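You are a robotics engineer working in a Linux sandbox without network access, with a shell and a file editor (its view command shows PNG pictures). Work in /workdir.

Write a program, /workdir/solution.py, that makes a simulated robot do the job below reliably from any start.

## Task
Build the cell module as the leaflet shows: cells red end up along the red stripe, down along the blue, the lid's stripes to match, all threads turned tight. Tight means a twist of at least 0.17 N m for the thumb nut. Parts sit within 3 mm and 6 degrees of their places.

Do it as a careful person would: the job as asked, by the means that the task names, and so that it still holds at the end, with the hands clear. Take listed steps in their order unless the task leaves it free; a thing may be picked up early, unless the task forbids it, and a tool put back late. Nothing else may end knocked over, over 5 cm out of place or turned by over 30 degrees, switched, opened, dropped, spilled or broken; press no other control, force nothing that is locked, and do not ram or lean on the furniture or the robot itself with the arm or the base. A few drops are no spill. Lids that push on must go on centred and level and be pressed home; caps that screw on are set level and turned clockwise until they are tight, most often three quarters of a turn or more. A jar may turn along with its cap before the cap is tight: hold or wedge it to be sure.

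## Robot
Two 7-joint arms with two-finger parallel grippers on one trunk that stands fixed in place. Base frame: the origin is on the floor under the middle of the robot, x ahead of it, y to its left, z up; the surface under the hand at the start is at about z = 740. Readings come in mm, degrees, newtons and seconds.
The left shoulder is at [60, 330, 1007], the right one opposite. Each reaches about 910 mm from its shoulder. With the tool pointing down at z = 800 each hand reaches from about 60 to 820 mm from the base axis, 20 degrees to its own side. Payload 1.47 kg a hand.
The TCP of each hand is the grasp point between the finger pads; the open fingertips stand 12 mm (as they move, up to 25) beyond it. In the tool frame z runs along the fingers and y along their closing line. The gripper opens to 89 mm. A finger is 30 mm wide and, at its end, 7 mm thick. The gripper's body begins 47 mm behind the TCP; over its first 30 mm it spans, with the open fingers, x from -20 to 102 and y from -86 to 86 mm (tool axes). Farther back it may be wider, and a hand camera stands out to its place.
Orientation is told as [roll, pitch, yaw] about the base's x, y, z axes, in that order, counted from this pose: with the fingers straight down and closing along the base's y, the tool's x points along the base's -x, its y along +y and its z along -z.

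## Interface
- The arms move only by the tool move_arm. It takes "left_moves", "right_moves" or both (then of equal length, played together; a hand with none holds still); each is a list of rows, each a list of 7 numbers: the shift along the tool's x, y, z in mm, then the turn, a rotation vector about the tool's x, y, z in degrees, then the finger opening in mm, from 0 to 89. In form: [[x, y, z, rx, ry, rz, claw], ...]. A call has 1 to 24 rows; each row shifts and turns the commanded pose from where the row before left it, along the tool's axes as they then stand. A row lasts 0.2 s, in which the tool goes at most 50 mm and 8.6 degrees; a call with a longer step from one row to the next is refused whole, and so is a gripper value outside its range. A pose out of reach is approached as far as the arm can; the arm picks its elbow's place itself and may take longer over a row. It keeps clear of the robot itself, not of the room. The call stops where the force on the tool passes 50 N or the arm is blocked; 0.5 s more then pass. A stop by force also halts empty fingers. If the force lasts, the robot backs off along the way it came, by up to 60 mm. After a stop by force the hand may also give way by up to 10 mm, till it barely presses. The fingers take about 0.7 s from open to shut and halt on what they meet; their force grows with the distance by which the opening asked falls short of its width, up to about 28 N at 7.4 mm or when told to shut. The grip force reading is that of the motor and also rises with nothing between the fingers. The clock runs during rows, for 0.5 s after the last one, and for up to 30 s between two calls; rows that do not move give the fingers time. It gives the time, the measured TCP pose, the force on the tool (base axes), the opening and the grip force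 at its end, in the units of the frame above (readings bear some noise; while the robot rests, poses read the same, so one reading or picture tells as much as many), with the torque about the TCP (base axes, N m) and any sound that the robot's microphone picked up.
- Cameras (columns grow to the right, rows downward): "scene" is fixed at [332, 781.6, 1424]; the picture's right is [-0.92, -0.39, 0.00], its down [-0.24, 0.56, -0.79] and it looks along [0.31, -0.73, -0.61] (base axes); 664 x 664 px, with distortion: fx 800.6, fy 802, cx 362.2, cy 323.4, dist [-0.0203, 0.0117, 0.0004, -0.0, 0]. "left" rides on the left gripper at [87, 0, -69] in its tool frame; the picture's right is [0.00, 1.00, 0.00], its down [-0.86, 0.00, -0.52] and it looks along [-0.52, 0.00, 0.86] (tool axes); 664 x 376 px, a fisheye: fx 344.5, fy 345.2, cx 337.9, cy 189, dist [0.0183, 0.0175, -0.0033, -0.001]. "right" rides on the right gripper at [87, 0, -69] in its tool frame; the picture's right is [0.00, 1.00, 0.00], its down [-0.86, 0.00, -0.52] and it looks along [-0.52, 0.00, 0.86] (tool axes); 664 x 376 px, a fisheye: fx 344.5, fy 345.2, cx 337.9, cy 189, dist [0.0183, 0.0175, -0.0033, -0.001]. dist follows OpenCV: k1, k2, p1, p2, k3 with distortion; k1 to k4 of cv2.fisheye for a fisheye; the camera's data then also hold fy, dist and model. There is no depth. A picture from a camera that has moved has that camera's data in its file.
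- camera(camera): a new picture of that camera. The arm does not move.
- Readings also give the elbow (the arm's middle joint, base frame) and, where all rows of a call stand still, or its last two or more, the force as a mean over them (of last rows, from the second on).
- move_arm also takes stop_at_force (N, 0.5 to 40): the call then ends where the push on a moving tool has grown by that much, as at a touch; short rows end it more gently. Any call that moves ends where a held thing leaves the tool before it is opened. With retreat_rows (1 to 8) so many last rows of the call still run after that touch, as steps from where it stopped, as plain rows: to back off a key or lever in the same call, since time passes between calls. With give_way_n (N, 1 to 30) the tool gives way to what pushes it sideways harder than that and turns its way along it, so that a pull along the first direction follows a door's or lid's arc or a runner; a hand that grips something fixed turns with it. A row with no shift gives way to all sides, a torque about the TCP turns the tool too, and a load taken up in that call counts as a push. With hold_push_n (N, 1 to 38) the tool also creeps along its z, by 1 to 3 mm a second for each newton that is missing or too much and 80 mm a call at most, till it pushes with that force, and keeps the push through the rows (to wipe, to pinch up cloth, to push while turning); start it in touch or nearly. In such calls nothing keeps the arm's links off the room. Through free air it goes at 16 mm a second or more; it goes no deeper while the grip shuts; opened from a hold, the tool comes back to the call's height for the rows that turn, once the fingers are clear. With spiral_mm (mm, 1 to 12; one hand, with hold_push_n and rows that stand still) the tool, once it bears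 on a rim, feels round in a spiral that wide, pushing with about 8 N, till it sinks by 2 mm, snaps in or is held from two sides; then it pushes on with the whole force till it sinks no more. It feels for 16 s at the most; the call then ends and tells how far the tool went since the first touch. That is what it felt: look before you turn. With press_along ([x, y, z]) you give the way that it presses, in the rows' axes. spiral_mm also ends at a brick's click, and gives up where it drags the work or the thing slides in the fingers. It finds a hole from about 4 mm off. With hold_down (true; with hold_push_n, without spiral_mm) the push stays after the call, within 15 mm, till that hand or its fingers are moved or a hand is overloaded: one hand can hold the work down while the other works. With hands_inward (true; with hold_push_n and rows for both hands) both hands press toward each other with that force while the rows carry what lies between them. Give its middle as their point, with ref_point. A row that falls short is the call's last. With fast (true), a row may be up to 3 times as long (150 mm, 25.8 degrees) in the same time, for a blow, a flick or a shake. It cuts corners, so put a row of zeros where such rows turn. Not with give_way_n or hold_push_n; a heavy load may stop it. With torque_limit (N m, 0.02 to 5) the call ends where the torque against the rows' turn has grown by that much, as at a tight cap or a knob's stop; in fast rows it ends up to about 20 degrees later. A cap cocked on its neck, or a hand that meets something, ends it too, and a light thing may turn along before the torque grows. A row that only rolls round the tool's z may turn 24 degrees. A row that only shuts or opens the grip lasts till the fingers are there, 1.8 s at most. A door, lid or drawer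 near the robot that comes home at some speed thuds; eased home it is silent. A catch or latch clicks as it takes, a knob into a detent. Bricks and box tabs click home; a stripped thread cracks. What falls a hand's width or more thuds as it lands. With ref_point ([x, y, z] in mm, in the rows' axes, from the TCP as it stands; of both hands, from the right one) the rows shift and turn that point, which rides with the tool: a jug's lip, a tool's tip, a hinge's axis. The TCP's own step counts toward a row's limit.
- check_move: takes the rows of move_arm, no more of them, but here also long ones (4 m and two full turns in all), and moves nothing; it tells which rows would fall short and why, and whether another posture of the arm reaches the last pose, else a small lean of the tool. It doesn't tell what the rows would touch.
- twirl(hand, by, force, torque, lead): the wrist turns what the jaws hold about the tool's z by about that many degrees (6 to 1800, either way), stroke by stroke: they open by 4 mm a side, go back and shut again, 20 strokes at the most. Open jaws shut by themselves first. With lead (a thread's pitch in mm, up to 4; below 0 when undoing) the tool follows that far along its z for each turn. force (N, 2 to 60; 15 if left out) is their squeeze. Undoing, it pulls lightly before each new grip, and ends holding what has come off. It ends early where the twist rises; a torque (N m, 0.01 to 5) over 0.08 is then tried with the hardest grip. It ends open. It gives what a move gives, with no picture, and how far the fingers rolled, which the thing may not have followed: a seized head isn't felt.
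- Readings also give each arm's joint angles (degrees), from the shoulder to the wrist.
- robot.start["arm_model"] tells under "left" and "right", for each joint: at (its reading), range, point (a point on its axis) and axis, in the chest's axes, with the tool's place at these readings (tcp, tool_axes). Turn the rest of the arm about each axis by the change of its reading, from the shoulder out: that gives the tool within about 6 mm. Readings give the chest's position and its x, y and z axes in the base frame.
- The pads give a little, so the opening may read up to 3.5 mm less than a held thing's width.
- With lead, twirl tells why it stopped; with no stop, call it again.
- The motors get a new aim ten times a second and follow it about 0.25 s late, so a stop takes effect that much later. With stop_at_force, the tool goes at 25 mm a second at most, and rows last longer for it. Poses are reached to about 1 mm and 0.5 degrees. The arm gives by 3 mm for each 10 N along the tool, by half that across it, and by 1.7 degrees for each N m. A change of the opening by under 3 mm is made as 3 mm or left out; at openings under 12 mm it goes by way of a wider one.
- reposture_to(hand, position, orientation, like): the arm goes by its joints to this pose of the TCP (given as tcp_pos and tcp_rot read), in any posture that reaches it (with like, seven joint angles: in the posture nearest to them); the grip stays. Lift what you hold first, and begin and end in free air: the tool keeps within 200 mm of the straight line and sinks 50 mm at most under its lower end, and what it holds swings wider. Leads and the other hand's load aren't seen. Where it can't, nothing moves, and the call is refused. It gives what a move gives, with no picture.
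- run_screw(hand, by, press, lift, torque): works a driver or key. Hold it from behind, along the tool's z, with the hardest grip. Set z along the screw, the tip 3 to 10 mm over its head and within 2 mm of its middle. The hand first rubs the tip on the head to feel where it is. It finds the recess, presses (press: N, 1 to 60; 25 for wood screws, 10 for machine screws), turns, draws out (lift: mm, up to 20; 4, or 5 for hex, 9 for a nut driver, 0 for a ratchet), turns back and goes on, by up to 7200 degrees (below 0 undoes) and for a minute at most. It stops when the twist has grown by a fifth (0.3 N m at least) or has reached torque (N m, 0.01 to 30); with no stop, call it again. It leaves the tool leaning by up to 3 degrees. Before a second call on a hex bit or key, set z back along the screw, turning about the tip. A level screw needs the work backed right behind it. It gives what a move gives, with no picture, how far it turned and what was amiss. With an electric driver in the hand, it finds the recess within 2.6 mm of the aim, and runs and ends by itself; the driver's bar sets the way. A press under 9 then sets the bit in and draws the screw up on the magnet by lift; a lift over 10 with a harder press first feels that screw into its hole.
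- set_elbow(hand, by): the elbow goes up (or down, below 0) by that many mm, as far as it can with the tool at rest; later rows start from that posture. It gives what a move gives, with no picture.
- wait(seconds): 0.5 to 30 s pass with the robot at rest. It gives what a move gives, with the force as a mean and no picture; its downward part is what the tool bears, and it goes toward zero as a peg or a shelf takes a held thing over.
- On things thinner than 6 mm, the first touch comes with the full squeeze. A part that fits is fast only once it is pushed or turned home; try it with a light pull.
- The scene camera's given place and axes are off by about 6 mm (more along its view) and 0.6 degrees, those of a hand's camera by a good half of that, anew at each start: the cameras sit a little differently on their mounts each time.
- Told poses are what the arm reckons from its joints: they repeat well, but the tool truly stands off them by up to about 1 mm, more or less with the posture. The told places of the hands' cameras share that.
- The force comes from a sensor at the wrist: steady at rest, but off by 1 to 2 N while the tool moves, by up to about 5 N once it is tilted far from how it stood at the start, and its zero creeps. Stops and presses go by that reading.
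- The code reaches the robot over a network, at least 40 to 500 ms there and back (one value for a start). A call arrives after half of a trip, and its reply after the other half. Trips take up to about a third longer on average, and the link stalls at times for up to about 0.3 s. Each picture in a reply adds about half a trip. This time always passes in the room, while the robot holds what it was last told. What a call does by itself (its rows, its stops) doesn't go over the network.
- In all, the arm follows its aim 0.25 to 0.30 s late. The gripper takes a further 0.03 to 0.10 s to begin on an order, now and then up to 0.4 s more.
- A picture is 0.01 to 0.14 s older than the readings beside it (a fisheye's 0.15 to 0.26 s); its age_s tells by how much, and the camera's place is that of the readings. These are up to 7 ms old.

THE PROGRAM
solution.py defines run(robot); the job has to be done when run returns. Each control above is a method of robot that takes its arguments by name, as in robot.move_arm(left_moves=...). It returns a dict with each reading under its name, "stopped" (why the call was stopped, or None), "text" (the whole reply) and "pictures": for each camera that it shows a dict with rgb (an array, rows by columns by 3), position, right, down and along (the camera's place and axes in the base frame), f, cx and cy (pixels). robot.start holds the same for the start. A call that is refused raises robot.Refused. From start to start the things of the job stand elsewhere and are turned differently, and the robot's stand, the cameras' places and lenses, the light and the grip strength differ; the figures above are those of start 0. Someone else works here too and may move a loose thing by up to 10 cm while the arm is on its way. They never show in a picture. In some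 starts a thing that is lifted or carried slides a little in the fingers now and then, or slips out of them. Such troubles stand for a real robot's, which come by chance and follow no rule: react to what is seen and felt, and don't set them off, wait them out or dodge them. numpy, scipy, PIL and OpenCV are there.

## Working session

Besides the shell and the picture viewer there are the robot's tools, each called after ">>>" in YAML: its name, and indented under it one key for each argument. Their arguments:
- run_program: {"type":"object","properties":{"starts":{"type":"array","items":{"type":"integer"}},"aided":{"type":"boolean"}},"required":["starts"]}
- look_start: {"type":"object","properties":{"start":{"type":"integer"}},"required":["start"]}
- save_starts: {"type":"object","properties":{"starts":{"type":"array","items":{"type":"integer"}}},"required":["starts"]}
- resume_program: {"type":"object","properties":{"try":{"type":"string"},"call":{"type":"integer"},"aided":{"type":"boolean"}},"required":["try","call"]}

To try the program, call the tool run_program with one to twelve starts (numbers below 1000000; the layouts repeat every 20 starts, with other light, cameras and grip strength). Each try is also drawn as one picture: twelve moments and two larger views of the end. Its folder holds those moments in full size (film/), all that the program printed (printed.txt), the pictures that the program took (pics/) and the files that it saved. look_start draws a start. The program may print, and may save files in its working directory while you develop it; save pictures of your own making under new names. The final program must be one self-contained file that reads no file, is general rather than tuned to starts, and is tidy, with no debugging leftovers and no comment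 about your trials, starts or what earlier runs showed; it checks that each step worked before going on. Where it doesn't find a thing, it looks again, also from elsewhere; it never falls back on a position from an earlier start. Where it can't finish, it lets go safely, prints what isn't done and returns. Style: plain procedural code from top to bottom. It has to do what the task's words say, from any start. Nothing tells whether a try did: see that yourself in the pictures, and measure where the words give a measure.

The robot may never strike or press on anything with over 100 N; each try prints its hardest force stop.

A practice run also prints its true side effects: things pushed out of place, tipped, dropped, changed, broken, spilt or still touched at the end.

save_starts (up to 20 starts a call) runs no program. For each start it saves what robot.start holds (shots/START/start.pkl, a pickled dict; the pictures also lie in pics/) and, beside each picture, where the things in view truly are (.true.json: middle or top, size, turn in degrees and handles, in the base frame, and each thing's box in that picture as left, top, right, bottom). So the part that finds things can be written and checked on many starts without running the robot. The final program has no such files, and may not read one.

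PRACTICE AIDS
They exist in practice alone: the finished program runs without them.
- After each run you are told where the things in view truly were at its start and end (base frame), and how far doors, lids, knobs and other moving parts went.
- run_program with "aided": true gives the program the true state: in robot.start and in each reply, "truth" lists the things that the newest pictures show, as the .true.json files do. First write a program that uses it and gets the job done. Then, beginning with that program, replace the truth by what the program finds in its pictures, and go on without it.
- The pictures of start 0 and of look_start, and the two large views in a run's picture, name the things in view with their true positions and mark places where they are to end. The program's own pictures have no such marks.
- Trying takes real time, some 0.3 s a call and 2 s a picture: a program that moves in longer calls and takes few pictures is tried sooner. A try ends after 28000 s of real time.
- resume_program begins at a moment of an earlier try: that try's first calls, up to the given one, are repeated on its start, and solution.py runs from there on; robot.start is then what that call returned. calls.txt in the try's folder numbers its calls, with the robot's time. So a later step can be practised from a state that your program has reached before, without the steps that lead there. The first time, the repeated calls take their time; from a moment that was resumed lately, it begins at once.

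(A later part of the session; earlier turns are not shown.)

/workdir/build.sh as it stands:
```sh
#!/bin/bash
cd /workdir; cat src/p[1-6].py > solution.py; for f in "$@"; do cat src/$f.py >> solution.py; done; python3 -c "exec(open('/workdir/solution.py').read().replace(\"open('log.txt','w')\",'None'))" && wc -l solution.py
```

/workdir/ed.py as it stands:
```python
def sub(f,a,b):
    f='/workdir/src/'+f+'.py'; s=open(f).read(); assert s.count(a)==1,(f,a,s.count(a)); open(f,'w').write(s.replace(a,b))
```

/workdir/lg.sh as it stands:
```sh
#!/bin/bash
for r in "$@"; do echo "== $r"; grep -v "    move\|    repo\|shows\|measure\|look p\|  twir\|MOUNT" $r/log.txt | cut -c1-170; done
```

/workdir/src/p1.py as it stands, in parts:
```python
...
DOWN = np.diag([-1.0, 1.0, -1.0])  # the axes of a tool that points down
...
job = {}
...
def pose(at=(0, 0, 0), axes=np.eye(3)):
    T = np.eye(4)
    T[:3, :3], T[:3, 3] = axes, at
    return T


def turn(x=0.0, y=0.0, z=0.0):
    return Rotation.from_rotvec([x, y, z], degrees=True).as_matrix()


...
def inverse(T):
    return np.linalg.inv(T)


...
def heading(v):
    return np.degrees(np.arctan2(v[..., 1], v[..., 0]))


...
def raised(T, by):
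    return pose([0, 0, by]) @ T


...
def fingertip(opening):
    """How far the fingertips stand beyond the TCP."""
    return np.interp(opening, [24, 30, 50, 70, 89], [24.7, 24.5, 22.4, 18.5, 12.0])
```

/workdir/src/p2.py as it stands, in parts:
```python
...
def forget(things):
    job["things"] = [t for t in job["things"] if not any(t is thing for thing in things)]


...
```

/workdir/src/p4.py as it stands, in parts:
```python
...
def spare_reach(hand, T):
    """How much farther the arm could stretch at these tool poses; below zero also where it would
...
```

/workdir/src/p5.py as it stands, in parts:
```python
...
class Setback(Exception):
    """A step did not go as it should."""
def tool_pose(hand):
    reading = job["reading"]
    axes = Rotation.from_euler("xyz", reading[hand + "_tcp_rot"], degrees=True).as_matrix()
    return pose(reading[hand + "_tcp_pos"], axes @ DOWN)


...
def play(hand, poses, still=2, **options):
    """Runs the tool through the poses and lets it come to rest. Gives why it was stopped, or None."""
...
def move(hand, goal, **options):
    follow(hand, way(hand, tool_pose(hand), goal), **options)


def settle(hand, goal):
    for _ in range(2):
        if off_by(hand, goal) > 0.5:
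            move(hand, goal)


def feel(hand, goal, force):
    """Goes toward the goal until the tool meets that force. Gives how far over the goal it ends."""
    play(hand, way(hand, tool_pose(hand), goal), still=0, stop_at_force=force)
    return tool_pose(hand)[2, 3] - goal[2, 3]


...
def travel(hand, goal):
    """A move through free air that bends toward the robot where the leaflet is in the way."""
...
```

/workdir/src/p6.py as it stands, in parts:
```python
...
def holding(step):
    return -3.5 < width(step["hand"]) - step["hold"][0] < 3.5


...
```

```bash
cd /workdir; sed -n '/TAKE lid/,/TAKE nut/p' runs/025_start200/log.txt | grep -v "look p" | awk '/INSPECT/{print; skip=1; next} skip&&/    move/{next} {skip=0; print}' | cut -c1-165 | head -150
```

```text
  464 #263 TAKE lid  right [ 705.4 -184.1  740. ] tilt 10 cost 27 (16, 34, 26)
  468 #264     move l 13  [ 360.7  450.1 1039.9] yaw -90 tilt 0.3 w 88.8 F [ 0.   0.1 -0.2] j3 -43  
  470 #265     repo l 0  [ 360.2  450.  1039.7] yaw -90 tilt 0.2 w 88.8 F [ 0.2  0.  -0.4] j3 0  
  473 #266     move r 14  [ 706.3 -182.4  882.1] yaw 82 tilt 10.0 w 70.0 F [ 0.4 -0.3 -0.4] j3 17  
  473 #267   shows p65 lid [ 706.3 -183.   740. ] 1.00
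  473 #267   measure p65 lid [ 706.2 -182.8  740.1    0.    -0.   172.7] [170] 
  475 #268     move r 4  [ 706.1 -180.6  825. ] yaw 83 tilt 9.9 w 34.0 F [ 0.3 -0.4 -0.3] j3 16  
  478 #269     move r 4 {'stop_a': 4} [ 706.6 -181.6  773.9] yaw 83 tilt 9.9 w 34.0 F [ 0.4 -0.2 -0.4] j3 16  
  478 #270   measure p66 lid [ 706.1 -182.8  740.3    0.    -0.   172.7] [170, 12] 
  478 #270 PRINT setback: the lid does not stand between the fingers as it should
  478 #270 RECOVER
  480 #271     move r 1 {'stop_a': 15} [ 706.4 -181.   804.1] yaw 83 tilt 9.9 w 34.0 F [ 0.3 -0.4 -0.2] j3 16  
  482 #272     move r 4  [ 706.9 -181.1  888.2] yaw 83 tilt 9.9 w 34.0 F [ 0.2 -0.5 -0.6] j3 16  
  482 #272 SEARCH lid 1 [ 705.4 -184.1  740. ]
  484 #273     move r 9  [ 720.4 -209.7  969.7] yaw 123 tilt 0.2 w 88.8 F [ 0.2 -0.4 -0.6] j3 25  
  484 #274   strays p67 [[561.0, 101.0]] {'lid': '1', 'nut': '1'}
  484 #274 INSPECT lid [ 760.3 -191.3  740. ]
  503 #286   measure p73 lid [ 760.  -190.4  739.7   -0.    -0.   169.6] [134, 162, 147, 99, 137, 138] 
  503 #286   shows p73 lid [ 760.  -190.4  739.7] 1.00
  503 #286   STANDS True
  503 #286   inspected {'lid': '1', 'nut': '1'} built 9
  503 #286   plan aside lid [ 759.6 -190.2  740. ] cost 14 0.2s
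  503 #286 TAKE lid  right [ 759.6 -190.2  740. ] tilt 10 cost 14 (16, 34, 26)
  507 #287     move r 13  [ 758.8 -192.2  881.3] yaw -101 tilt 10.2 w 69.6 F [ 0.3 -0.7 -0.6] j3 50  
  507 #288   shows p74 lid [ 759.  -190.5  740. ] 1.00
  507 #288   measure p74 lid [ 759.3 -189.9  740.1   -0.     0.   169.5] [174] 
  509 #289     move r 4  [ 758.9 -192.1  825.5] yaw -101 tilt 10.2 w 33.5 F [ 0.3 -0.6 -0.7] j3 48  
  512 #290     move r 4 {'stop_a': 4} [ 758.9 -192.5  773.9] yaw -101 tilt 9.7 w 33.5 F [ 0.2 -0.7 -0.5] j3 46  
  512 #291   measure p75 lid [ 759.  -189.9  739.7   -0.     0.   169.7] [165, 67] 
  513 #292     move r 3  [ 758.4 -191.3  773.2] yaw -100 tilt 9.7 w 33.5 F [ 0.2 -0.6 -0.7] j3 46  
  514 #293     move r 3  [ 759.1 -192.1  774.3] yaw -100 tilt 10.2 w 33.5 F [ 0.3 -0.7 -0.8] j3 46  
  516 #294     move r 3  [ 759.2 -192.   774.3] yaw -100 tilt 10.3 w 15.9 F [ 0.1 -0.4 -0.8] j3 46  
  518 #295     move r 5  [ 759.2 -192.   882.5] yaw -100 tilt 10.3 w 15.9 F [ 0.3 -0.5 -1.6] j3 50  
  518 #295 PUT [460.   20.  738.7] part tilt 0
  521 #296     move r 16  [458.7  21.2 883.1] yaw 165 tilt 10.2 w 15.9 F [ 0.3 -0.8 -1.6] j3 45  
  523 #297     move r 3  [458.1  20.5 843.5] yaw 165 tilt 10.3 w 0.0 F [ 0.4 -0.8 -0.9] j3 42 the held thing left the tool; the  
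  523 #297 PRINT setback: stopped in row 3 (right hand): the held thing left the tool; the commanded pose is now the measured one
  523 #297 RECOVER
  524 #298     move r 3  [458.   20.4 843.3] yaw 165 tilt 10.2 w 8.0 F [ 0.1 -0.8 -0.6] j3 42  
  526 #299     move r 1 {'stop_a': 15} [458.2  20.8 874. ] yaw 165 tilt 10.2 w 8.0 F [ 0.6 -0.8 -0.6] j3 43  
  527 #300     move r 3  [457.2  19.7 887.8] yaw 165 tilt 10.2 w 8.0 F [ 0.7 -0.7 -0.8] j3 44  
  527 #300 SEARCH lid 1 [458.   20.4 843.3]
  529 #301     move r 5  [484.9   6.6 969.8] yaw 151 tilt 0.2 w 88.8 F [ 0.5 -0.4 -0.7] j3 44  
  529 #302   strays p76 [] {'lid': '1', 'nut': '2'}
  529 #302 INSPECT lid [460.5  19.5 740. ]
  549 #314   measure p82 lid [460.6  19.6 739.6  -0.    0.   74.3] [126, 158, 136, 127, 126, 131] 
  549 #314   shows p82 lid [460.6  19.6 739.6] 0.98
  549 #314   STANDS True
  549 #314   inspected {'lid': '1', 'nut': '2'} built 9
  549 #314 TAKE lid  left [460.5  19.5 740. ] tilt 5 cost 21 (16, 34, 26)
  555 #315     move r 24  [ 373.8 -301.7  990.9] yaw 174 tilt 3.1 w 88.8 F [ 0.3 -0.6 -0.5] j3 137  
  558 #316     move r 13  [ 360.2 -450.4 1039.7] yaw 90 tilt 0.0 w 88.8 F [ 0.3 -0.2 -0.6] j3 140  
  562 #317     repo r 0  [ 360.4 -450.3 1040.2] yaw 90 tilt 0.2 w 88.8 F [ 0.  -0.7 -0.8] j3 0  
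  566 #318     move l 16  [459.3  19.7 880.2] yaw 164 tilt 4.8 w 70.0 F [-0.1  0.3 -0.1] j3 26  
  566 #319   shows p83 lid [460.3  19.3 740. ] 1.00
  566 #319   measure p83 lid [460.6  18.7 740.2   0.    0.   74.5] [170] 
  567 #320     move l 4  [459.8  18.8 823.9] yaw 164 tilt 5.1 w 34.0 F [-0.2  0.3  0.2] j3 24  
  570 #321     move l 4 {'stop_a': 4} [460.1  19.  773.4] yaw 164 tilt 5.1 w 34.0 F [-0.3 -0.2  0.3] j3 20  
  570 #322   measure p84 lid [460.1  18.7 740.2  -0.   -0.   74.4] [147, 69] 
  572 #323     move l 3  [459.3  19.4 773.4] yaw 164 tilt 5.1 w 34.0 F [-0.1 -0.1  0.1] j3 21  
  573 #324     move l 3  [458.9  18.5 772.2] yaw 164 tilt 5.1 w 34.0 F [-0.2 -0.1  0.1] j3 21  
  575 #325     move l 3  [458.9  18.5 772.3] yaw 164 tilt 5.1 w 15.9 F [ 0.4 -0.1  0.3] j3 21  
  576 #326     move l 5  [459.4  18.4 880.5] yaw 164 tilt 5.1 w 15.9 F [-0.2 -0.3 -0.6] j3 26  
  580 #327     move l 13  [650.3  81.7 900.9] yaw 90 tilt 4.8 w 15.9 F [-0.1  0.1 -0.5] j3 31  
  580 #328   measure p85 lid [649.9  80.4 869.2   0.3   0.    0.1] [81] 
  581 #329     move l 3  [650.8  80.6 902.5] yaw 90 tilt 5.3 w 15.9 F [-0.3  0.2 -1. ] j3 31  
  583 #330     move l 3 {'stop_a': 5} [649.7  81.4 877.2] yaw 90 tilt 5.3 w 15.9 F [-0.2 -0.3 -0.9] j3 30  
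  584 #331     move l 3  [650.7  80.8 877. ] yaw 90 tilt 4.9 w 15.9 F [-0.2 -0.2 -0.4] j3 30  
  586 #332     move l 1 {'stop_a': 8} [650.2  80.3 850.6] yaw 90 tilt 4.4 w 15.9 F [ 0.1 -0.3  0.1] j3 29 the force on the tool changed by a 
  587 #333     move l 1 {'stop_a': 10} [650.6  81.7 853.4] yaw 90 tilt 5.6 w 15.9 F [-0.2  0.3 -0.6] j3 30  
  589 #334     move l 1 {'stop_a': 8} [650.6  80.5 850.7] yaw 90 tilt 5.1 w 15.9 F [0.  0.2 0.5] j3 29 the force on the tool changed by a 
  590 #335     move l 1 {'stop_a': 10} [650.5  81.3 853.1] yaw 90 tilt 5.6 w 15.9 F [-0.1 -0.3 -0.3] j3 30  
  591 #336     move l 1 {'stop_a': 8} [651.5  80.3 850.5] yaw 90 tilt 5.1 w 15.9 F [-0.5  0.3  0.2] j3 29 the force on the tool changed by a 
  592 #337     move l 1 {'stop_a': 10} [650.7  81.4 853.4] yaw 90 tilt 5.6 w 15.9 F [ 0.1 -0.3 -1.1] j3 29  
  592 #337 PRINT setback: the lid did not go into its place
  592 #337 RECOVER
  594 #338     move l 1 {'stop_a': 15} [650.5  81.1 883.4] yaw 90 tilt 5.6 w 15.9 F [-0.1  0.  -1. ] j3 30  
  595 #339     move l 4  [651.2  81.3 927.8] yaw 90 tilt 5.6 w 15.9 F [-0.2 -0.1 -0.9] j3 31  
  595 #339 PUT [440.   20.  739.8] part tilt 0
  600 #340     move l 23  [439.1  19.8 880.7] yaw -120 tilt 5.4 w 15.9 F [ 0.3 -0.4 -1. ] j3 14  
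  601 #341     move l 3  [438.7  18.9 842.2] yaw -120 tilt 4.9 w 15.9 F [ 0.2 -0.1 -0.8] j3 13  
  604 #342     move l 4 {'stop_a': 4} [440.   18.8 791.7] yaw -120 tilt 4.9 w 15.9 F [ 0.  -0.1 -0.4] j3 12  
  606 #343     move l 1 {'stop_a': 1.5} [439.3  18.8 778.2] yaw -120 tilt 5.0 w 15.9 F [-0.2 -0.2  0.6] j3 11 the force on the tool changed by a 
  606 #343   LETGO short 6.3
  607 #344     move l 3  [439.4  18.7 778.2] yaw -120 tilt 5.0 w 26.4 F [-0.2 -0.1  0.4] j3 11  
  609 #345     move l 1 {'stop_a': 6} [439.7  19.4 808.9] yaw -120 tilt 5.0 w 26.4 F [-0.2 -0.2  0.3] j3 12  
  611 #346     move l 4  [439.5  19.1 886.1] yaw -120 tilt 5.0 w 60.4 F [0.  0.3 0.1] j3 13  
  611 #346 SEARCH lid 1 [440.   20.  739.8]
  616 #347     move l 24  [430.4  -9.3 969.7] yaw 71 tilt 0.1 w 88.8 F [-0.1 -0.1 -0.1] j3 26  
  616 #348   strays p86 [] {'lid': '1', 'nut': '2'}
  616 #348 INSPECT lid [439.7  18.4 740. ]
  636 #360   measure p92 lid [440.   18.5 740.3  -0.    0.  150.1] [154, 176, 120, 138, 173, 141] 
  636 #360   shows p92 lid [440.   18.5 740.3] 1.00
  636 #360   STANDS True
  636 #360   inspected {'lid': '1', 'nut': '2'} built 9
  636 #360 TAKE lid  left [439.7  18.4 740. ] tilt 5 cost 22 (16, 34, 26)
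  642 #361     move l 24  [438.8  27.  880.8] yaw 91 tilt 5.3 w 70.0 F [-0.3 -0.3  0.1] j3 2  
  644 #362     move l 6  [439.9  18.8 880.6] yaw 60 tilt 4.9 w 70.0 F [0.  0.2 0.1] j3 -0  
  644 #363   shows p93 lid [439.7  18.4 740. ] 1.00
  644 #363   measure p93 lid [439.7  18.3 740.2  -0.   -0.  150.1] [175] 
  645 #364     move l 4  [440.1  19.  823.7] yaw 60 tilt 4.8 w 34.0 F [ 0.1 -0.1  0.1] j3 0  
  648 #365     move l 4 {'stop_a': 4} [440.5  19.7 773.1] yaw 60 tilt 5.3 w 34.0 F [-0.1 -0.4 -0.1] j3 2  
  648 #366   measure p94 lid [439.9  18.6 740.3  -0.    0.  150.2] [162, 79] 
  650 #367     move l 3  [440.6  19.6 773.3] yaw 60 tilt 5.3 w 15.9 F [-0.4  0.   1. ] j3 2  
  652 #368     move l 5  [440.5  18.9 881.9] yaw 60 tilt 5.2 w 15.9 F [-0.1 -0.4 -0.9] j3 2  
  657 #369     move l 24  [620.7  68.7 898.6] yaw -120 tilt 4.1 w 15.9 F [ 0.3 -0.3 -0.5] j3 -29  
  659 #370     move l 6  [650.9  77.7 901.7] yaw -90 tilt 5.3 w 15.9 F [ 0.3 -0.2 -0.8] j3 -34  
  659 #371   measure p95 lid [650.8  77.5 864.6   0.    0.2  -0.2] [74] 
  659 #371   SLID
  659 #371 PRINT setback: the lid has slid in the fingers
  659 #371 RECOVER
  661 #372     move l 1 {'stop_a': 15} [650.8  78.4 927.5] yaw -90 tilt 5.3 w 15.9 F [ 0.  -0.7 -0.8] j3 -34  
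  662 #373     move l 3  [651.4  77.3 928.2] yaw -90 tilt 5.3 w 15.9 F [ 0.3 -0.5 -1. ] j3 -34  
  662 #373 PUT [440.   20.  739.8] part tilt 0
  666 #374     move l 15  [438.3  19.8 881. ] yaw -180 tilt 5.2 w 15.9 F [ 0.4  0.  -0.3] j3 -20  
  667 #375     move l 3  [438.8  19.9 843.2] yaw 180 tilt 5.3 w 15.9 F [-0.2  0.1 -0.9] j3 -19  
  670 #376     move l 4 {'stop_a': 4} [438.9  20.7 792.4] yaw -180 tilt 5.3 w 15.9 F [ 0.1 -0.3 -0.8] j3 -20  
  672 #377     move l 1 {'stop_a': 1.5} [439.4  20.5 777.8] yaw -180 tilt 5.2 w 15.9 F [0.1 0.2 0.3] j3 -19 the force on the tool changed by a 
  672 #377   LETGO short 5.0
  673 #378     move l 3  [439.3  19.6 777.8] yaw -180 tilt 5.2 w 26.4 F [-0.4  0.1 -0.3] j3 -19  
  675 #379     move l 1 {'stop_a': 6} [438.8  20.9 807.5] yaw -180 tilt 5.3 w 26.4 F [0.1 0.3 0.1] j3 -20  
  676 #380     move l 4  [439.7  21.1 886.3] yaw -180 tilt 5.3 w 60.4 F [-0.1  0.   0.1] j3 -21  
  676 #380 SEARCH lid 1 [440.   20.  739.8]
  680 #381     move l 17  [430.   -9.  970.9] yaw 71 tilt 0.3 w 88.8 F [-0.3  0.  -0.1] j3 -12  
  680 #382   strays p96 [] {'lid': '1', 'nut': '2'}
  680 #382 INSPECT lid [439.5  19.5 740. ]
  700 #394   measure p102 lid [440.1  19.6 740.3   0.   -0.  -90. ] [147, 169, 148, 152, 161, 129] 
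  700 #394   shows p102 lid [440.1  19.6 740.3] 0.97
  700 #394   STANDS True
  700 #394   inspected {'lid': '1', 'nut': '2'} built 9
  700 #394 TAKE lid  left [439.5  19.5 740. ] tilt 15 cost 35 (16, 34, 26)
  705 #395     move l 17  [442.6  19.5 882.5] yaw -180 tilt 15.2 w 70.0 F [-0.3 -0.7  0.3] j3 -44  
  705 #396   shows p103 lid [439.5  19.5 740. ] 0.96
  705 #396   measure p103 lid [440.2  19.6 740.2  -0.    0.  -89.9] [156] 
  706 #397     move l 4  [443.4  19.8 826.1] yaw -180 tilt 15.0 w 34.0 F [-0.1 -0.5  0.2] j3 -42  
  709 #398     move l 4 {'stop_a': 4} [443.4  19.  775.2] yaw -180 tilt 15.0 w 34.0 F [-0.2 -1.   0.2] j3 -38  
  709 #399   measure p104 lid [440.3  19.6 740.8   0.   -0.  -89.8] [150, 51] 
  711 #400     move l 3  [444.   20.  775.2] yaw -180 tilt 15.0 w 34.0 F [-0.2 -0.8  0.1] j3 -38  
  712 #401     move l 3  [442.3  19.3 775.3] yaw -180 tilt 15.0 w 34.0 F [-0.1 -0.8  0.3] j3 -38  
  713 #402     move l 3  [442.5  19.2 775.4] yaw 180 tilt 15.0 w 15.9 F [-0.5 -0.5  0.2] j3 -38  
  715 #403     move l 5  [442.5  19.9 882.9] yaw 180 tilt 15.0 w 15.9 F [-0.1 -1.1 -0.8] j3 -45  
  719 #404     move l 16  [650.4  82.5 904.1] yaw -90 tilt 15.2 w 15.9 F [-0.7  0.  -0.8] j3 -52  
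  719 #405   measure p105 lid [650.5  78.9 869.7  -0.2  -0.2  -0.2] [74] 
  720 #406     move l 3  [650.6  82.4 904.9] yaw -90 tilt 15.2 w 15.9 F [-0.5  0.  -0.8] j3 -52  
  722 #407     move l 3 {'stop_a': 5} [650.   81.9 878.8] yaw -90 tilt 14.6 w 15.9 F [-0.3 -0.1 -0.7] j3 -52  
  723 #408     move l 3  [650.4  82.1 879.7] yaw -90 tilt 15.1 w 15.9 F [-0.1 -0.1 -0.6] j3 -52  
  726 #409     move l 1 {'stop_a': 8} [651.2  82.7 847.8] yaw -90 tilt 15.1 w 15.9 F [-0.3  0.1  0.6] j3 -50 the force on the tool changed by a 
  726 #409   LETGO short 1.4
  727 #410     move l 3  [650.1  82.8 847.8] yaw -90 tilt 15.1 w 26.4 F [-0.4  0.2  0. ] j3 -50  
  729 #411     move l 1 {'stop_a': 6} [651.7  82.5 877.8] yaw -90 tilt 15.1 w 26.4 F [-0.5  0.1 -0.3] j3 -51  
```

```bash
cd /workdir; sed -n '/TAKE board/,/TAKE grey/p' runs/025_start205/log.txt | grep -v "look p" | awk '/INSPECT/{print; skip=1; next} skip&&/    move/{next} {skip=0; print}' | cut -c1-165 | head -70; ./lg.sh runs/025_start202 | head -30 | cut -c1-150; grep -h LETGO runs/025*/log.txt | awk '{print int($NF+10.5)-10}' | sort -n | uniq -c | tr '\n' ';'
```

```text
   69 #31 TAKE board  right [ 521.5 -327.1  743. ] tilt 0 cost 10 (6, 26, 16)
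   76 #32     move l 17  [ 359.2  449.9 1041.7] yaw -90 tilt 0.2 w 88.9 F [ 0.1 -0.2 -0.3] j3 -46  
   79 #33     repo l 0  [ 360.2  449.7 1039.8] yaw -90 tilt 0.1 w 88.9 F [ 0.2 -0.1  0.2] j3 0  
   81 #34     move r 8  [ 521.2 -325.6  897.4] yaw 115 tilt 0.2 w 70.0 F [-0.1  0.3 -0.2] j3 12  
   81 #35   shows p13 board [ 525.7 -322.6  743. ] 1.00
   81 #35   measure p13 board [ 525.5 -322.8  743.1    0.    -0.    24.1] [52] 
   83 #36     move r 4  [ 525.  -323.4  844.6] yaw 114 tilt 0.2 w 25.5 F [ 0.   0.2 -0.4] j3 12  
   86 #37     move r 4 {'stop_a': 4} [ 525.9 -323.2  792.8] yaw 114 tilt 0.1 w 25.5 F [-0.1  0.1 -0.3] j3 11  
   86 #38   measure p14 board [ 526.4 -324.6  747.5    0.    -0.    24.6] [68, 48] 
   87 #39     move r 3  [ 526.4 -324.3  797.2] yaw 115 tilt 0.3 w 25.5 F [ 0.2  0.1 -0.1] j3 11  
   89 #40     move r 3  [ 526.3 -324.3  797.1] yaw 115 tilt 0.4 w 5.9 F [-0.1 -0.1 -0.2] j3 11  
   91 #41     move r 5  [ 525.7 -323.7  897.7] yaw 115 tilt 0.3 w 5.9 F [-0.2  0.4 -0.7] j3 11  
   93 #42     move r 7  [ 550.3 -120.2  897.9] yaw 90 tilt 0.3 w 5.9 F [-0.2  0.1 -0.6] j3 17  
   93 #43   measure p15 board [ 550.9 -120.8  849.1    0.    -0.3    0.3] [21] 
   93 #43   measure p15 frame [ 550.2 -121.8  740.7   -0.     0.     0.2] [173] 
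   94 #44     move r 3  [ 550.3 -122.1  897.6] yaw 90 tilt 0.2 w 5.9 F [-0.2  0.2 -0.7] j3 17  
   98 #45     move r 4 {'stop_a': 5} [ 549.7 -121.1  836.1] yaw 90 tilt 0.2 w 5.9 F [ 0.1  0.1 -0.5] j3 16  
   99 #46     move r 3  [ 550.  -122.   836.3] yaw 90 tilt 0.2 w 5.9 F [-0.1  0.3 -0.6] j3 16  
  100 #47     move r 3  [ 551.1 -121.6  836.9] yaw 90 tilt 0.3 w 5.9 F [ 0.1  0.3 -0.5] j3 16  
  101 #48     move r 3  [ 550.  -121.7  829.8] yaw 90 tilt 0.5 w 5.9 F [-0.2  0.3 -0.6] j3 16  
  103 #49     move r 3  [ 549.9 -121.5  830.8] yaw 90 tilt 0.2 w 5.9 F [-0.1  0.1 -0.8] j3 16  
  106 #50     move r 13 {'stop_a': 3} [ 549.9 -121.3  817.4] yaw 90 tilt 0.3 w 5.9 F [ 0.1  0.  -0.7] j3 17  
  108 #51     move r 1 {'stop_a': 8} [ 550.8 -120.9  804.5] yaw 90 tilt 0.1 w 5.9 F [0.  0.2 0. ] j3 17 the force on the tool changed by a 
  108 #52     move r 1 {'stop_a': 10} [ 550.4 -121.5  807.2] yaw 90 tilt 0.1 w 5.9 F [ 0.2  0.3 -0.9] j3 17  
  110 #53     move r 1 {'stop_a': 8} [ 550.5 -121.4  804.5] yaw 90 tilt 0.1 w 5.9 F [-0.2  0.1 -0.1] j3 17 the force on the tool changed by a 
  110 #54     move r 1 {'stop_a': 10} [ 550.5 -121.9  807.3] yaw 90 tilt 0.7 w 5.9 F [ 0.3  0.2 -0.7] j3 17  
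  112 #55     move r 1 {'stop_a': 8} [ 551.  -120.8  804.6] yaw 90 tilt 0.1 w 5.9 F [0.2 0.  0.3] j3 17 the force on the tool changed by a 
  112 #56     move r 1 {'stop_a': 10} [ 550.4 -121.   807.4] yaw 90 tilt 0.2 w 5.9 F [-0.1  0.1 -0.9] j3 17  
  112 #56 PRINT setback: the board did not go into its place
  112 #56 RECOVER
  114 #57     move r 1 {'stop_a': 15} [ 550.7 -120.9  837.8] yaw 90 tilt 0.2 w 5.9 F [-0.1  0.1 -1. ] j3 17  
  116 #58     move r 5  [ 550.3 -121.4  927.8] yaw 90 tilt 0.2 w 5.9 F [ 0.   0.1 -0.8] j3 18  
  116 #58 PUT [380.  -80.  740.7] part tilt 0
  121 #59     move r 23  [380.5 -78.8 897.7] yaw -105 tilt 0.4 w 5.9 F [ 0.   0.1 -0.5] j3 27  
  123 #60     move r 3  [379.6 -80.6 859.9] yaw -105 tilt 0.2 w 5.9 F [-0.1  0.2 -0.6] j3 28  
  126 #61     move r 4 {'stop_a': 4} [379.9 -80.3 810.8] yaw -105 tilt 0.1 w 5.9 F [ 0.1  0.1 -0.8] j3 27  
  127 #62     move r 1 {'stop_a': 1.5} [379.7 -80.  797.4] yaw -104 tilt 0.1 w 5.9 F [-0.2  0.2 -0.3] j3 27 the force on the tool changed by a 
  127 #62   LETGO short 7.1
  129 #63     move r 3  [379.8 -80.  797.4] yaw -104 tilt 0.1 w 16.1 F [ 0.1  0.1 -0.4] j3 27  
  131 #64     move r 1 {'stop_a': 6} [380.4 -80.4 827.5] yaw -104 tilt 0.1 w 16.1 F [-0.1  0.1 -0.5] j3 28  
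  132 #65     move r 4  [379.2 -79.7 904.6] yaw -105 tilt 0.1 w 59.6 F [ 0.1  0.3 -0.2] j3 27  
  132 #65 SEARCH board 1 [380.  -80.  740.7]
  136 #66     move r 16  [406.  -96.4 970.7] yaw 148 tilt 0.4 w 88.9 F [-0.1  0.1 -0.2] j3 32  
  136 #67   strays p16 [] {'board': '1', 'grey cell': '4', 'red cell': '4', 'lid': '1', 'nut': '2'}
  136 #67 INSPECT board [382.  -83.2 743. ]
  156 #79   measure p22 board [379.9 -82.2 741.4   0.   -0.  165.7] [58, 57, 58, 51, 68, 56] 
  156 #79   shows p22 board [379.9 -82.2 741.4] 0.95
  156 #79   STANDS True
  156 #79   inspected {'board': '1', 'grey cell': '4', 'red cell': '4', 'lid': '1', 'nut': '2'} built 0
  156 #79 TAKE board  right [379.4 -81.8 743. ] tilt 0 cost 6 (6, 26, 16)
  162 #80     move r 16  [379.3 -81.7 896.9] yaw -105 tilt 0.1 w 69.5 F [-0.2  0.1 -0.4] j3 126  
  162 #81   shows p23 board [378.  -83.2 743. ] 1.00
  162 #81   measure p23 board [379.6 -81.9 742.9   0.    0.  165.9] [63] 
  164 #82     move r 4  [379.6 -82.6 844.8] yaw -104 tilt 0.3 w 26.0 F [ 0.1  0.3 -0.6] j3 120  
  167 #83     move r 4 {'stop_a': 4} [379.4 -81.6 792.9] yaw -104 tilt 0.1 w 26.0 F [ 0.   0.3 -0.2] j3 128  
  167 #84   measure p24 board [379.5 -82.4 741.6   0.    0.  165.6] [71, 67] 
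  169 #85     move r 3  [379.5 -81.7 791.6] yaw -104 tilt 0.0 w 26.0 F [ 0.1  0.1 -0.4] j3 128  
  170 #86     move r 3  [379.1 -82.8 790.7] yaw -104 tilt 0.0 w 26.0 F [ 0.   0.4 -0.4] j3 128  
  172 #87     move r 3  [379.1 -82.8 790.7] yaw -104 tilt 0.0 w 5.9 F [-0.2  0.2 -0.4] j3 128  
  173 #88     move r 5  [379.1 -83.5 897.2] yaw -104 tilt 0.1 w 5.9 F [-0.3 -0.1 -0.8] j3 125  
  175 #89     move r 7  [ 550.2 -122.6  898.2] yaw -90 tilt 0.4 w 5.9 F [-0.1  0.  -0.8] j3 124  
  175 #90   measure p25 board [ 550.6 -121.7  849.9   -0.5   -0.3  179.9] [26] 
  175 #90   measure p25 frame [ 549.7 -120.6  740.7   -0.     0.     0.3] [170] 
  177 #91     move r 3  [ 549.9 -121.7  897.3] yaw -90 tilt 0.2 w 5.9 F [-0.1  0.2 -0.8] j3 124  
  180 #92     move r 4 {'stop_a': 5} [ 549.3 -120.6  835.5] yaw -90 tilt 0.2 w 5.9 F [ 0.   0.2 -1. ] j3 128  
  182 #93     move r 3  [ 549.8 -121.5  836.3] yaw -90 tilt 0.2 w 5.9 F [ 0.1  0.1 -0.8] j3 129  
  183 #94     move r 3  [ 549.5 -120.3  835.3] yaw -90 tilt 0.4 w 5.9 F [ 0.   0.  -0.6] j3 129  
  184 #95     move r 3  [ 550.  -121.6  830. ] yaw -90 tilt 0.1 w 5.9 F [ 0.   0.2 -0.9] j3 130  
  185 #96     move r 3  [ 550.  -121.5  830. ] yaw -90 tilt 0.1 w 5.9 F [-0.1  0.2 -0.9] j3 130  
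  189 #97     move r 13 {'stop_a': 3} [ 549.5 -120.9  816.9] yaw -90 tilt 0.5 w 5.9 F [ 0.   0.3 -0.8] j3 131  
== runs/025_start202
   71 #31 KNOWN {'board': '1', 'grey cell': '4', 'red cell': '3', 'lid': '1', 'nut': '2'} [('leaflet', [853.0, -123.0, 10.0]), ('board rest', [518.0, 
   71 #31 TAKE board  right [ 517.8 -208.5  743. ] tilt 0 cost 10 (6, 26, 16)
   96 #41 RECOVER
  100 #44 SEARCH board 1 [ 518.9 -211.   898.1]
  101 #46   strays p15 [] {'board': '1', 'grey cell': '4', 'red cell': '3', 'lid': '1', 'nut': '2'}
  101 #46 INSPECT board [ 516.8 -207.6  743. ]
  123 #58   STANDS True
  123 #58   inspected {'board': '1', 'grey cell': '4', 'red cell': '3', 'lid': '1', 'nut': '2'} built 0
  123 #58 TAKE board  right [ 518.  -208.6  743. ] tilt 0 cost 9 (6, 26, 16)
  231 #112   LETGO short -1.5
  243 #118 TAKE grey cell  left [600.  184.7 743. ] tilt 5 cost 15 (18.4, 31, 24)
  273 #133   LETGO short 1.5
  278 #137 TAKE grey cell  left [651.5 193.2 743. ] tilt 5 cost 20 (18.4, 31, 24)
  305 #152   LETGO short 1.1
  310 #156 TAKE grey cell  left [639.9 273.3 743. ] tilt 10 cost 25 (18.4, 31, 24)
  338 #172   LETGO short 2.1
  343 #176 TAKE grey cell  left [591.8 225.8 743. ] tilt 15 cost 38 (18.4, 31, 24)
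  369 #191   LETGO short 3.2
  374 #195 TAKE red cell  left [538.5 169.5 743. ] tilt 0 cost 8 (18.4, 31, 24)
  400 #208   LETGO short 1.7
  405 #212 TAKE red cell  left [644.8 231.2 743. ] tilt 0 cost 14 (18.4, 31, 24)
  432 #227   LETGO short 1.6
  437 #231 TAKE red cell  left [708.  285.4 743. ] tilt 0 cost 15 (18.4, 31, 24)
  466 #247   LETGO short 1.6
  470 #251 TAKE red cell  left [729.  163.5 743. ] tilt 0 cost 28 (18.4, 31, 24)
  495 #265   LETGO short 2.2
  500 #269 TAKE lid  right [ 718.5 -243.5  740. ] tilt 5 cost 21 (16, 34, 26)
  534 #286   LETGO short 1.8
  539 #290 TAKE nut  right [ 786.3 -400.7  740. ] tilt 10 cost 17 (24, 40, 32)
      2 -2;      2 -1;     11 0;     57 1;     49 2;      3 3;      2 5;      1 6;      2 7;      1 14;
```

```bash
cd /workdir; sed -n '/TAKE board/,/TAKE grey/p' runs/025_start202/log.txt | grep -v "look p" | awk '/INSPECT/{print; skip=1; next} skip&&/    move/{next} {skip=0; print}' | cut -c1-150 | head -90; grep -B12 "LETGO short 14" runs/025*/log.txt | cut -c14-190
```

```text
   71 #31 TAKE board  right [ 517.8 -208.5  743. ] tilt 0 cost 10 (6, 26, 16)
   80 #32     move l 16  [ 358.8  449.8 1039.4] yaw -90 tilt 0.0 w 88.7 F [ 0.3  0.2 -0.4] j3 -44  
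   82 #33     repo l 0  [ 359.8  450.3 1039.8] yaw -90 tilt 0.2 w 88.7 F [ 0.   0.3 -0.1] j3 0  
   85 #34     move r 10  [ 517.1 -206.9  898.8] yaw 112 tilt 0.4 w 69.9 F [ 0.1  0.4 -0.3] j3 22  
   85 #35   shows p13 board [ 517.8 -210.2  743. ] 1.00
   85 #35   measure p13 board [ 518.  -210.   743.2   -0.     0.    21.7] [68] 
   88 #36     move r 4  [ 517.4 -210.5  844.7] yaw 112 tilt 0.3 w 26.1 F [ 0.2  0.3 -0.4] j3 21  
   91 #37     move r 4 {'stop_a': 4} [ 518.3 -209.8  793. ] yaw 112 tilt 0.3 w 26.1 F [-0.2  0.5 -0.2] j3 19  
   91 #38   measure p14 board [ 518.7 -211.1  746.5    0.     0.    21.5] [66, 37] 
   92 #39     move r 3  [ 518.5 -211.4  796.3] yaw 111 tilt 0.3 w 26.1 F [ 0.2  0.3 -0.1] j3 19  
   94 #40     move r 3  [ 518.6 -211.4  796.2] yaw 111 tilt 0.3 w 6.1 F [0.2 0.4 0. ] j3 19  
   96 #41     move r 5  [ 518.8 -211.   897.9] yaw 111 tilt 0.3 w 0.0 F [0.2 0.6 0. ] j3 21 the held thing left the tool; the  
   96 #41 PRINT setback: stopped in row 5 (right hand): the held thing left the tool; the commanded pose is now the measured one
   96 #41 RECOVER
   97 #42     move r 3  [ 518.9 -211.   898.1] yaw 111 tilt 0.3 w 8.1 F [0.3 0.4 0. ] j3 21  
   98 #43     move r 1 {'stop_a': 15} [ 518.3 -211.3  907.7] yaw 111 tilt 0.3 w 8.1 F [ 0.2  0.4 -0.3] j3 21  
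  100 #44     move r 3  [ 519.6 -210.4  908.6] yaw 111 tilt 0.3 w 8.1 F [ 0.2  0.1 -0.3] j3 21  
  100 #44 SEARCH board 1 [ 518.9 -211.   898.1]
  101 #45     move r 4  [ 535.6 -236.   969.8] yaw 125 tilt 0.3 w 88.7 F [ 0.   0.2 -0.1] j3 20  
  101 #46   strays p15 [] {'board': '1', 'grey cell': '4', 'red cell': '3', 'lid': '1', 'nut': '2'}
  101 #46 INSPECT board [ 516.8 -207.6  743. ]
  123 #58   measure p21 board [ 519.5 -206.8  745.7   -0.     0.    25.8] [42, 50, 18, 33, 51, 27] 
  123 #58   shows p21 board [ 519.5 -206.8  745.7] 0.86
  123 #58   STANDS True
  123 #58   inspected {'board': '1', 'grey cell': '4', 'red cell': '3', 'lid': '1', 'nut': '2'} built 0
  123 #58 TAKE board  right [ 518.  -208.6  743. ] tilt 0 cost 9 (6, 26, 16)
  132 #59     move r 24  [ 511.6 -204.6  895.5] yaw 147 tilt 1.5 w 69.6 F [0.  0.3 0. ] j3 88  
  134 #60     move r 6  [ 517.7 -208.1  897.7] yaw 116 tilt 0.1 w 69.6 F [ 0.1  0.3 -0.1] j3 87  
  134 #61   shows p22 board [ 517.5 -210.   743. ] 1.00
  134 #61   measure p22 board [ 518.6 -205.3  743.     0.     0.    23.8] [40] 
  137 #62     move r 4  [ 518.8 -205.9  845. ] yaw 114 tilt 0.4 w 25.5 F [ 0.2 -0.1 -0.1] j3 94  
  140 #63     move r 4 {'stop_a': 4} [ 518.3 -205.4  792. ] yaw 114 tilt 0.2 w 25.5 F [0.2 0.4 0. ] j3 101  
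  140 #64   measure p23 board [ 518.1 -203.5  743.9    0.     0.    25.3] [33, 20] 
  142 #65     move r 3  [ 518.1 -202.7  794.1] yaw 115 tilt 0.3 w 25.5 F [ 0.1  0.2 -0.3] j3 101  
  143 #66     move r 3  [ 518.3 -203.6  793.3] yaw 115 tilt 0.4 w 25.5 F [ 0.1  0.1 -0.3] j3 101  
  145 #67     move r 3  [ 518.3 -203.8  793.7] yaw 115 tilt 0.4 w 6.1 F [0.2 0.1 0. ] j3 101  
  146 #68     move r 5  [ 518.4 -204.1  897.2] yaw 115 tilt 0.5 w 6.1 F [ 0.   0.5 -0.3] j3 88  
  149 #69     move r 8  [650.9 -20.9 898.8] yaw 90 tilt 0.1 w 6.1 F [-0.2  0.2 -0.5] j3 105  
  149 #70   measure p24 board [651.8 -20.7 849.2   0.1  -0.1  -0.4] [20] 
  149 #70   measure p24 frame [650.3 -21.3 740.3  -0.    0.   -0.3] [188] 
  150 #71     move r 3  [650.9 -22.1 898.9] yaw 90 tilt 0.1 w 6.1 F [ 0.   0.4 -0.4] j3 105  
  154 #72     move r 4 {'stop_a': 5} [649.4 -22.1 835.8] yaw 90 tilt 0.1 w 6.1 F [-0.1  0.6 -0.4] j3 107  
  155 #73     move r 3  [650.6 -21.6 836.2] yaw 90 tilt 0.4 w 6.1 F [-0.2  0.8 -0.5] j3 107  
  157 #74     move r 3  [650.6 -21.6 836.2] yaw 90 tilt 0.1 w 6.1 F [ 0.   0.3 -0.4] j3 107  
  158 #75     move r 3  [649.6 -21.5 829.6] yaw 90 tilt 0.1 w 6.1 F [ 0.   0.9 -1. ] j3 107  
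  159 #76     move r 3  [650.7 -21.9 830.7] yaw 90 tilt 0.4 w 6.1 F [ 0.1  0.3 -0.2] j3 108  
  162 #77     move r 13 {'stop_a': 3} [650.  -21.4 821.6] yaw 90 tilt 0.4 w 6.1 F [0.  0.5 0.2] j3 108 the force on the tool changed by a 
  163 #78     move r 3  [650.9 -20.8 830.4] yaw 90 tilt 0.1 w 6.1 F [ 0.1  0.6 -0.5] j3 107  
  165 #79     move r 3  [649.9 -20.3 829.5] yaw 90 tilt 0.1 w 6.1 F [-0.1  0.2 -0.6] j3 107  
  168 #80     move r 13 {'stop_a': 3} [650.7 -20.2 821.7] yaw 90 tilt 0.1 w 6.1 F [0.2 0.4 0.4] j3 108 the force on the tool changed by a 
  169 #81     move r 3  [649.7 -22.7 829.7] yaw 90 tilt 0.4 w 6.1 F [ 0.1  0.5 -0.4] j3 108  
  170 #82     move r 3  [650.5 -23.6 830.6] yaw 90 tilt 0.1 w 6.1 F [-0.1  0.7 -0.5] j3 107  
  173 #83     move r 13 {'stop_a': 3} [650.4 -22.4 821.4] yaw 90 tilt 0.4 w 6.1 F [-0.2  0.5  0.1] j3 108 the force on the tool changed by a 
  174 #84     move r 3  [651.6 -22.6 830.3] yaw 90 tilt 0.1 w 6.1 F [-0.1  0.4 -0.7] j3 107  
  176 #85     move r 3  [651.6 -21.6 830.1] yaw 90 tilt 0.1 w 6.1 F [ 0.1  0.5 -0.5] j3 107  
  179 #86     move r 13 {'stop_a': 3} [651.6 -21.4 821.5] yaw 90 tilt 0.1 w 6.1 F [0.1 0.6 0.2] j3 108 the force on the tool changed by a 
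  180 #87     move r 3  [648.6 -22.  830.4] yaw 90 tilt 0.1 w 6.1 F [ 0.3  0.5 -0.4] j3 107  
  181 #88     move r 3  [649.  -21.1 830. ] yaw 90 tilt 0.1 w 6.1 F [ 0.2  0.5 -0.5] j3 107  
  184 #89     move r 13 {'stop_a': 3} [649.2 -21.7 821.6] yaw 90 tilt 0.4 w 6.1 F [0.3 0.6 0.1] j3 108 the force on the tool changed by a 
  185 #90     move r 3  [651.2 -20.9 830. ] yaw 90 tilt 0.1 w 6.1 F [-0.2  0.8 -0.5] j3 107  
  187 #91     move r 3  [651.8 -20.  830.6] yaw 90 tilt 0.0 w 6.1 F [ 0.1  0.6 -0.3] j3 107  
  190 #92     move r 13 {'stop_a': 3} [651.6 -20.  821.6] yaw 90 tilt 0.1 w 6.1 F [0.4 1.  0.6] j3 108 the force on the tool changed by a 
  191 #93     move r 3  [651.5 -23.6 829.8] yaw 90 tilt 0.0 w 6.1 F [-0.1  0.7 -0.5] j3 107  
  192 #94     move r 3  [651.6 -22.9 830.7] yaw 90 tilt 0.0 w 6.1 F [ 0.1  0.3 -0.7] j3 107  
  195 #95     move r 13 {'stop_a': 3} [652.1 -22.7 821.5] yaw 90 tilt 0.1 w 6.1 F [0.5 0.5 0.4] j3 108 the force on the tool changed by a 
  197 #96     move r 3  [648.7 -20.4 830.3] yaw 90 tilt 0.0 w 6.1 F [ 0.2  0.3 -0.7] j3 107  
  200 #97     move r 13 {'stop_a': 3} [649.6 -20.5 821.7] yaw 90 tilt 0.1 w 6.1 F [0.1 0.5 0.3] j3 108 the force on the tool changed by a 
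  201 #98     move r 3  [648.5 -23.1 830.2] yaw 90 tilt 0.3 w 6.1 F [ 0.2  0.5 -0.3] j3 107  
  204 #99     move r 13 {'stop_a': 3} [649.  -23.1 821.8] yaw 89 tilt 0.2 w 6.1 F [0.6 0.2 0.5] j3 107 the force on the tool changed by a 
  205 #100     move r 3  [649.9 -19.  830.2] yaw 90 tilt 0.4 w 6.1 F [ 0.2  0.7 -0.4] j3 107  
  208 #101     move r 13 {'stop_a': 3} [650.8 -18.6 821.5] yaw 90 tilt 0.4 w 6.1 F [0.  0.4 0.3] j3 108 the force on the tool changed by a 
  210 #102     move r 3  [649.8 -24.4 830.1] yaw 90 tilt 0.3 w 6.1 F [ 0.5  0.6 -0.3] j3 107  
  213 #103     move r 13 {'stop_a': 3} [650.6 -25.1 821.6] yaw 90 tilt 0.4 w 6.1 F [0.6 0.6 0.3] j3 107 the force on the tool changed by a 
  214 #104     move r 3  [651.7 -18.6 830.1] yaw 90 tilt 0.3 w 6.1 F [ 0.   0.4 -0.5] j3 107  
  217 #105     move r 13 {'stop_a': 3} [652.2 -19.  821.7] yaw 89 tilt 0.3 w 6.1 F [0.4 0.4 0.3] j3 108 the force on the tool changed by a 
  218 #106     move r 3  [651.1 -24.9 829.5] yaw 90 tilt 0.4 w 6.1 F [ 0.3  0.6 -0.3] j3 107  
  220 #107     move r 3  [651.4 -23.9 830.3] yaw 90 tilt 0.4 w 6.1 F [ 0.1  0.4 -0.7] j3 107  
  223 #108     move r 13 {'stop_a': 3} [652.  -24.9 821.7] yaw 90 tilt 0.2 w 6.1 F [0.1 0.3 0.7] j3 108 the force on the tool changed by a 
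  224 #109     move r 3  [648.1 -18.9 830.3] yaw 90 tilt 0.4 w 6.1 F [ 0.6  0.7 -0.3] j3 107  
  226 #110     move r 3  [649.4 -19.2 830.2] yaw 90 tilt 0.4 w 6.1 F [ 0.2  0.8 -0.6] j3 107  
  229 #111     move r 13 {'stop_a': 3} [649.5 -18.3 816.9] yaw 89 tilt 0.2 w 6.1 F [ 0.7  0.4 -0.4] j3 108  
  231 #112     move r 1 {'stop_a': 8} [649.4 -18.7 795.6] yaw 90 tilt 0.4 w 6.1 F [-0.8  2.2  6.3] j3 108  
  231 #112   LETGO short -1.5
  232 #113     move r 3  [649.4 -18.7 795.7] yaw 90 tilt 0.4 w 15.9 F [0.  0.5 0.1] j3 108  
  234 #114     move r 1 {'stop_a': 6} [648.9 -19.1 821.4] yaw 90 tilt 0.4 w 15.9 F [ 0.3  0.6 -0.2] j3 107  
  236 #115     move r 4  [649.7 -18.7 896.1] yaw 90 tilt 0.3 w 59.7 F [ 0.3  0.5 -0.6] j3 104  
  236 #116   shows p25 board [650.3 -21.3 747.3] 1.00
  236 #116   measure p25 frame [649.6 -21.6 740.3  -0.    0.   -0.2] [169] 
  240 #117     move r 15  [ 360.1 -450.4 1039.1] yaw 90 tilt 0.2 w 88.7 F [ 0.4  0.8 -0.2] j3 44  
  243 #118     repo r 0  [ 360.2 -450.3 1040.5] yaw 90 tilt 0.2 w 88.7 F [ 0.3  0.7 -0.3] j3 0  
t209/log.txt-  204 #101     move r 7  [ 579.  -106.   919.2] yaw -90 tilt 0.2 w 18.0 F [ 0.1  0.  -0.9] j3 44  
t209/log.txt-  204 #102   measure p27 grey cell [ 579.4 -109.   849.8    0.1   -0.    -0.3] [6] 
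t209/log.txt-  204 #102   SLID
t209/log.txt-  204 #102 PRINT setback: the grey cell has slid in the fingers
t209/log.txt-  204 #102 RECOVER
t209/log.txt-  206 #103     move r 1 {'stop_a': 15} [ 578.9 -105.8  929.4] yaw -90 tilt 0.2 w 18.0 F [-0.1  0.  -0.5] j3 44  
t209/log.txt-  207 #104     move r 3  [ 579.  -105.9  929.1] yaw -90 tilt 0.2 w 18.0 F [ 0.1 -0.2 -0.6] j3 44  
t209/log.txt-  207 #104 PUT [380.   40.  740.7] part tilt 0
t209/log.txt-  212 #105     move r 18  [376.8  39.6 918. ] yaw 30 tilt 0.2 w 18.0 F [-0.2 -0.2 -0.6] j3 77  
t209/log.txt-  213 #106     move r 3  [378.2  37.6 880.9] yaw 30 tilt 0.2 w 18.0 F [ 0.2 -0.2 -0.3] j3 72  
t209/log.txt-  216 #107     move r 4 {'stop_a': 4} [376.8  38.3 831.9] yaw 30 tilt 0.2 w 18.0 F [-0.2 -0.2 -0.6] j3 65  
t209/log.txt-  217 #108     move r 1 {'stop_a': 1.5} [377.6  38.8 825.9] yaw 30 tilt 0.2 w 18.0 F [ 0.  -0.2  0.6] j3 64 the force on the tool changed by a 
t209/log.txt:  217 #108   LETGO short 14.4
```

```bash
cd /workdir; python3 - <<'E'
import sys; sys.path.insert(0,'/workdir')
from ed import sub
sub('p6','''off[:3, 3] * [1, 1, 0.8]) < 3 and (kind != "lid" or off[0, 0] > 0.9):''','''off[:3, 3] * [1, 1, 0.3 if kind == "nut" else 0.8]) < 3 and (kind != "lid" or off[0, 0] > 0):''')
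sub('p6','''    forget([step["thing"]])
    off = inverse(tool_pose(hand)) @ T @ grip
    job["upset"] = step["thing"]["askew"]
''','''    off = inverse(tool_pose(hand)) @ T @ grip
    if step["thing"]["askew"] and play(hand, [raised(tool_pose(hand), 12)], still=0, stop_at_force=4):
        raise Setback(f"the {kind} does not come free")
    forget([step["thing"]])
    job["upset"] = step["thing"]["askew"]
''')
sub('p6','''        if short < 6.5 or not holding(step):
            return holding(step) and short > -4.5
        if short > entry - 4:
            play(hand, [], still=4, hold_push_n=8, spiral_mm=4, press_along=(-tool_pose(hand)[2, :3]).tolist())
''','''        if short < np.clip(entry - 5, 6.5, 9) or not holding(step):
            return holding(step) and short > -4.5
        if short > entry - 4:
            play(hand, [], still=4, hold_push_n=8, spiral_mm=4, press_along=(-tool_pose(hand)[2, :3]).tolist())
''')
sub('p6','''    """Runs the nut down its stud and turns it until the twist is well over what is asked."""''','''    """Runs the nut down its stud and turns it until the twist is well over what is asked. The fingertips
    feel for the lid first and start each run of strokes just over it, so that they hold the whole nut."""''')
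sub('p6','''seat @ pose([0, 0, 29], turn(z=yaw) @ DOWN)
            spare = min(spare_reach(hand, raised(T, 25)), 40)''','''seat @ pose([0, 0, fingertip(40) - 6], turn(z=yaw) @ DOWN)
            spare = min(spare_reach(hand, raised(T, 36)), 40)''')
sub('p6','''    travel(hand, raised(T, 25))
    view, others''','''    travel(hand, raised(T, 36))
    view, others''')
sub('p6','''    move(hand, T, stop_at_force=4)
    rolled, was_tight = 0, False
    for _ in range(6):
        here = tool_pose(hand)
        settle(hand, pose([*T[:2, 3], max(here[2, 3], T[2, 3] - 6)], turn(z=heading(-here[:3, 0])) @ DOWN))
        job["reading"] = job["robot"].twirl(hand=hand, by=1800, torque=0.24, lead=1.0)''','''    settle(hand, raised(T, 28))
    if feel(hand, raised(T, -4), 2.5) > 10:
        raise Setback("something keeps the fingers from the nut")
    middle, rolled, was_tight = [*T[:2, 3], tool_pose(hand)[2, 3] + 5.5], 0, False
    for _ in range(8):
        settle(hand, pose(middle, turn(z=heading(-tool_pose(hand)[:3, 0])) @ DOWN))
        job["reading"] = job["robot"].twirl(hand=hand, by=800, torque=0.24, lead=1.0)''')
E
./build.sh dev
```

```text
1551 solution.py
```

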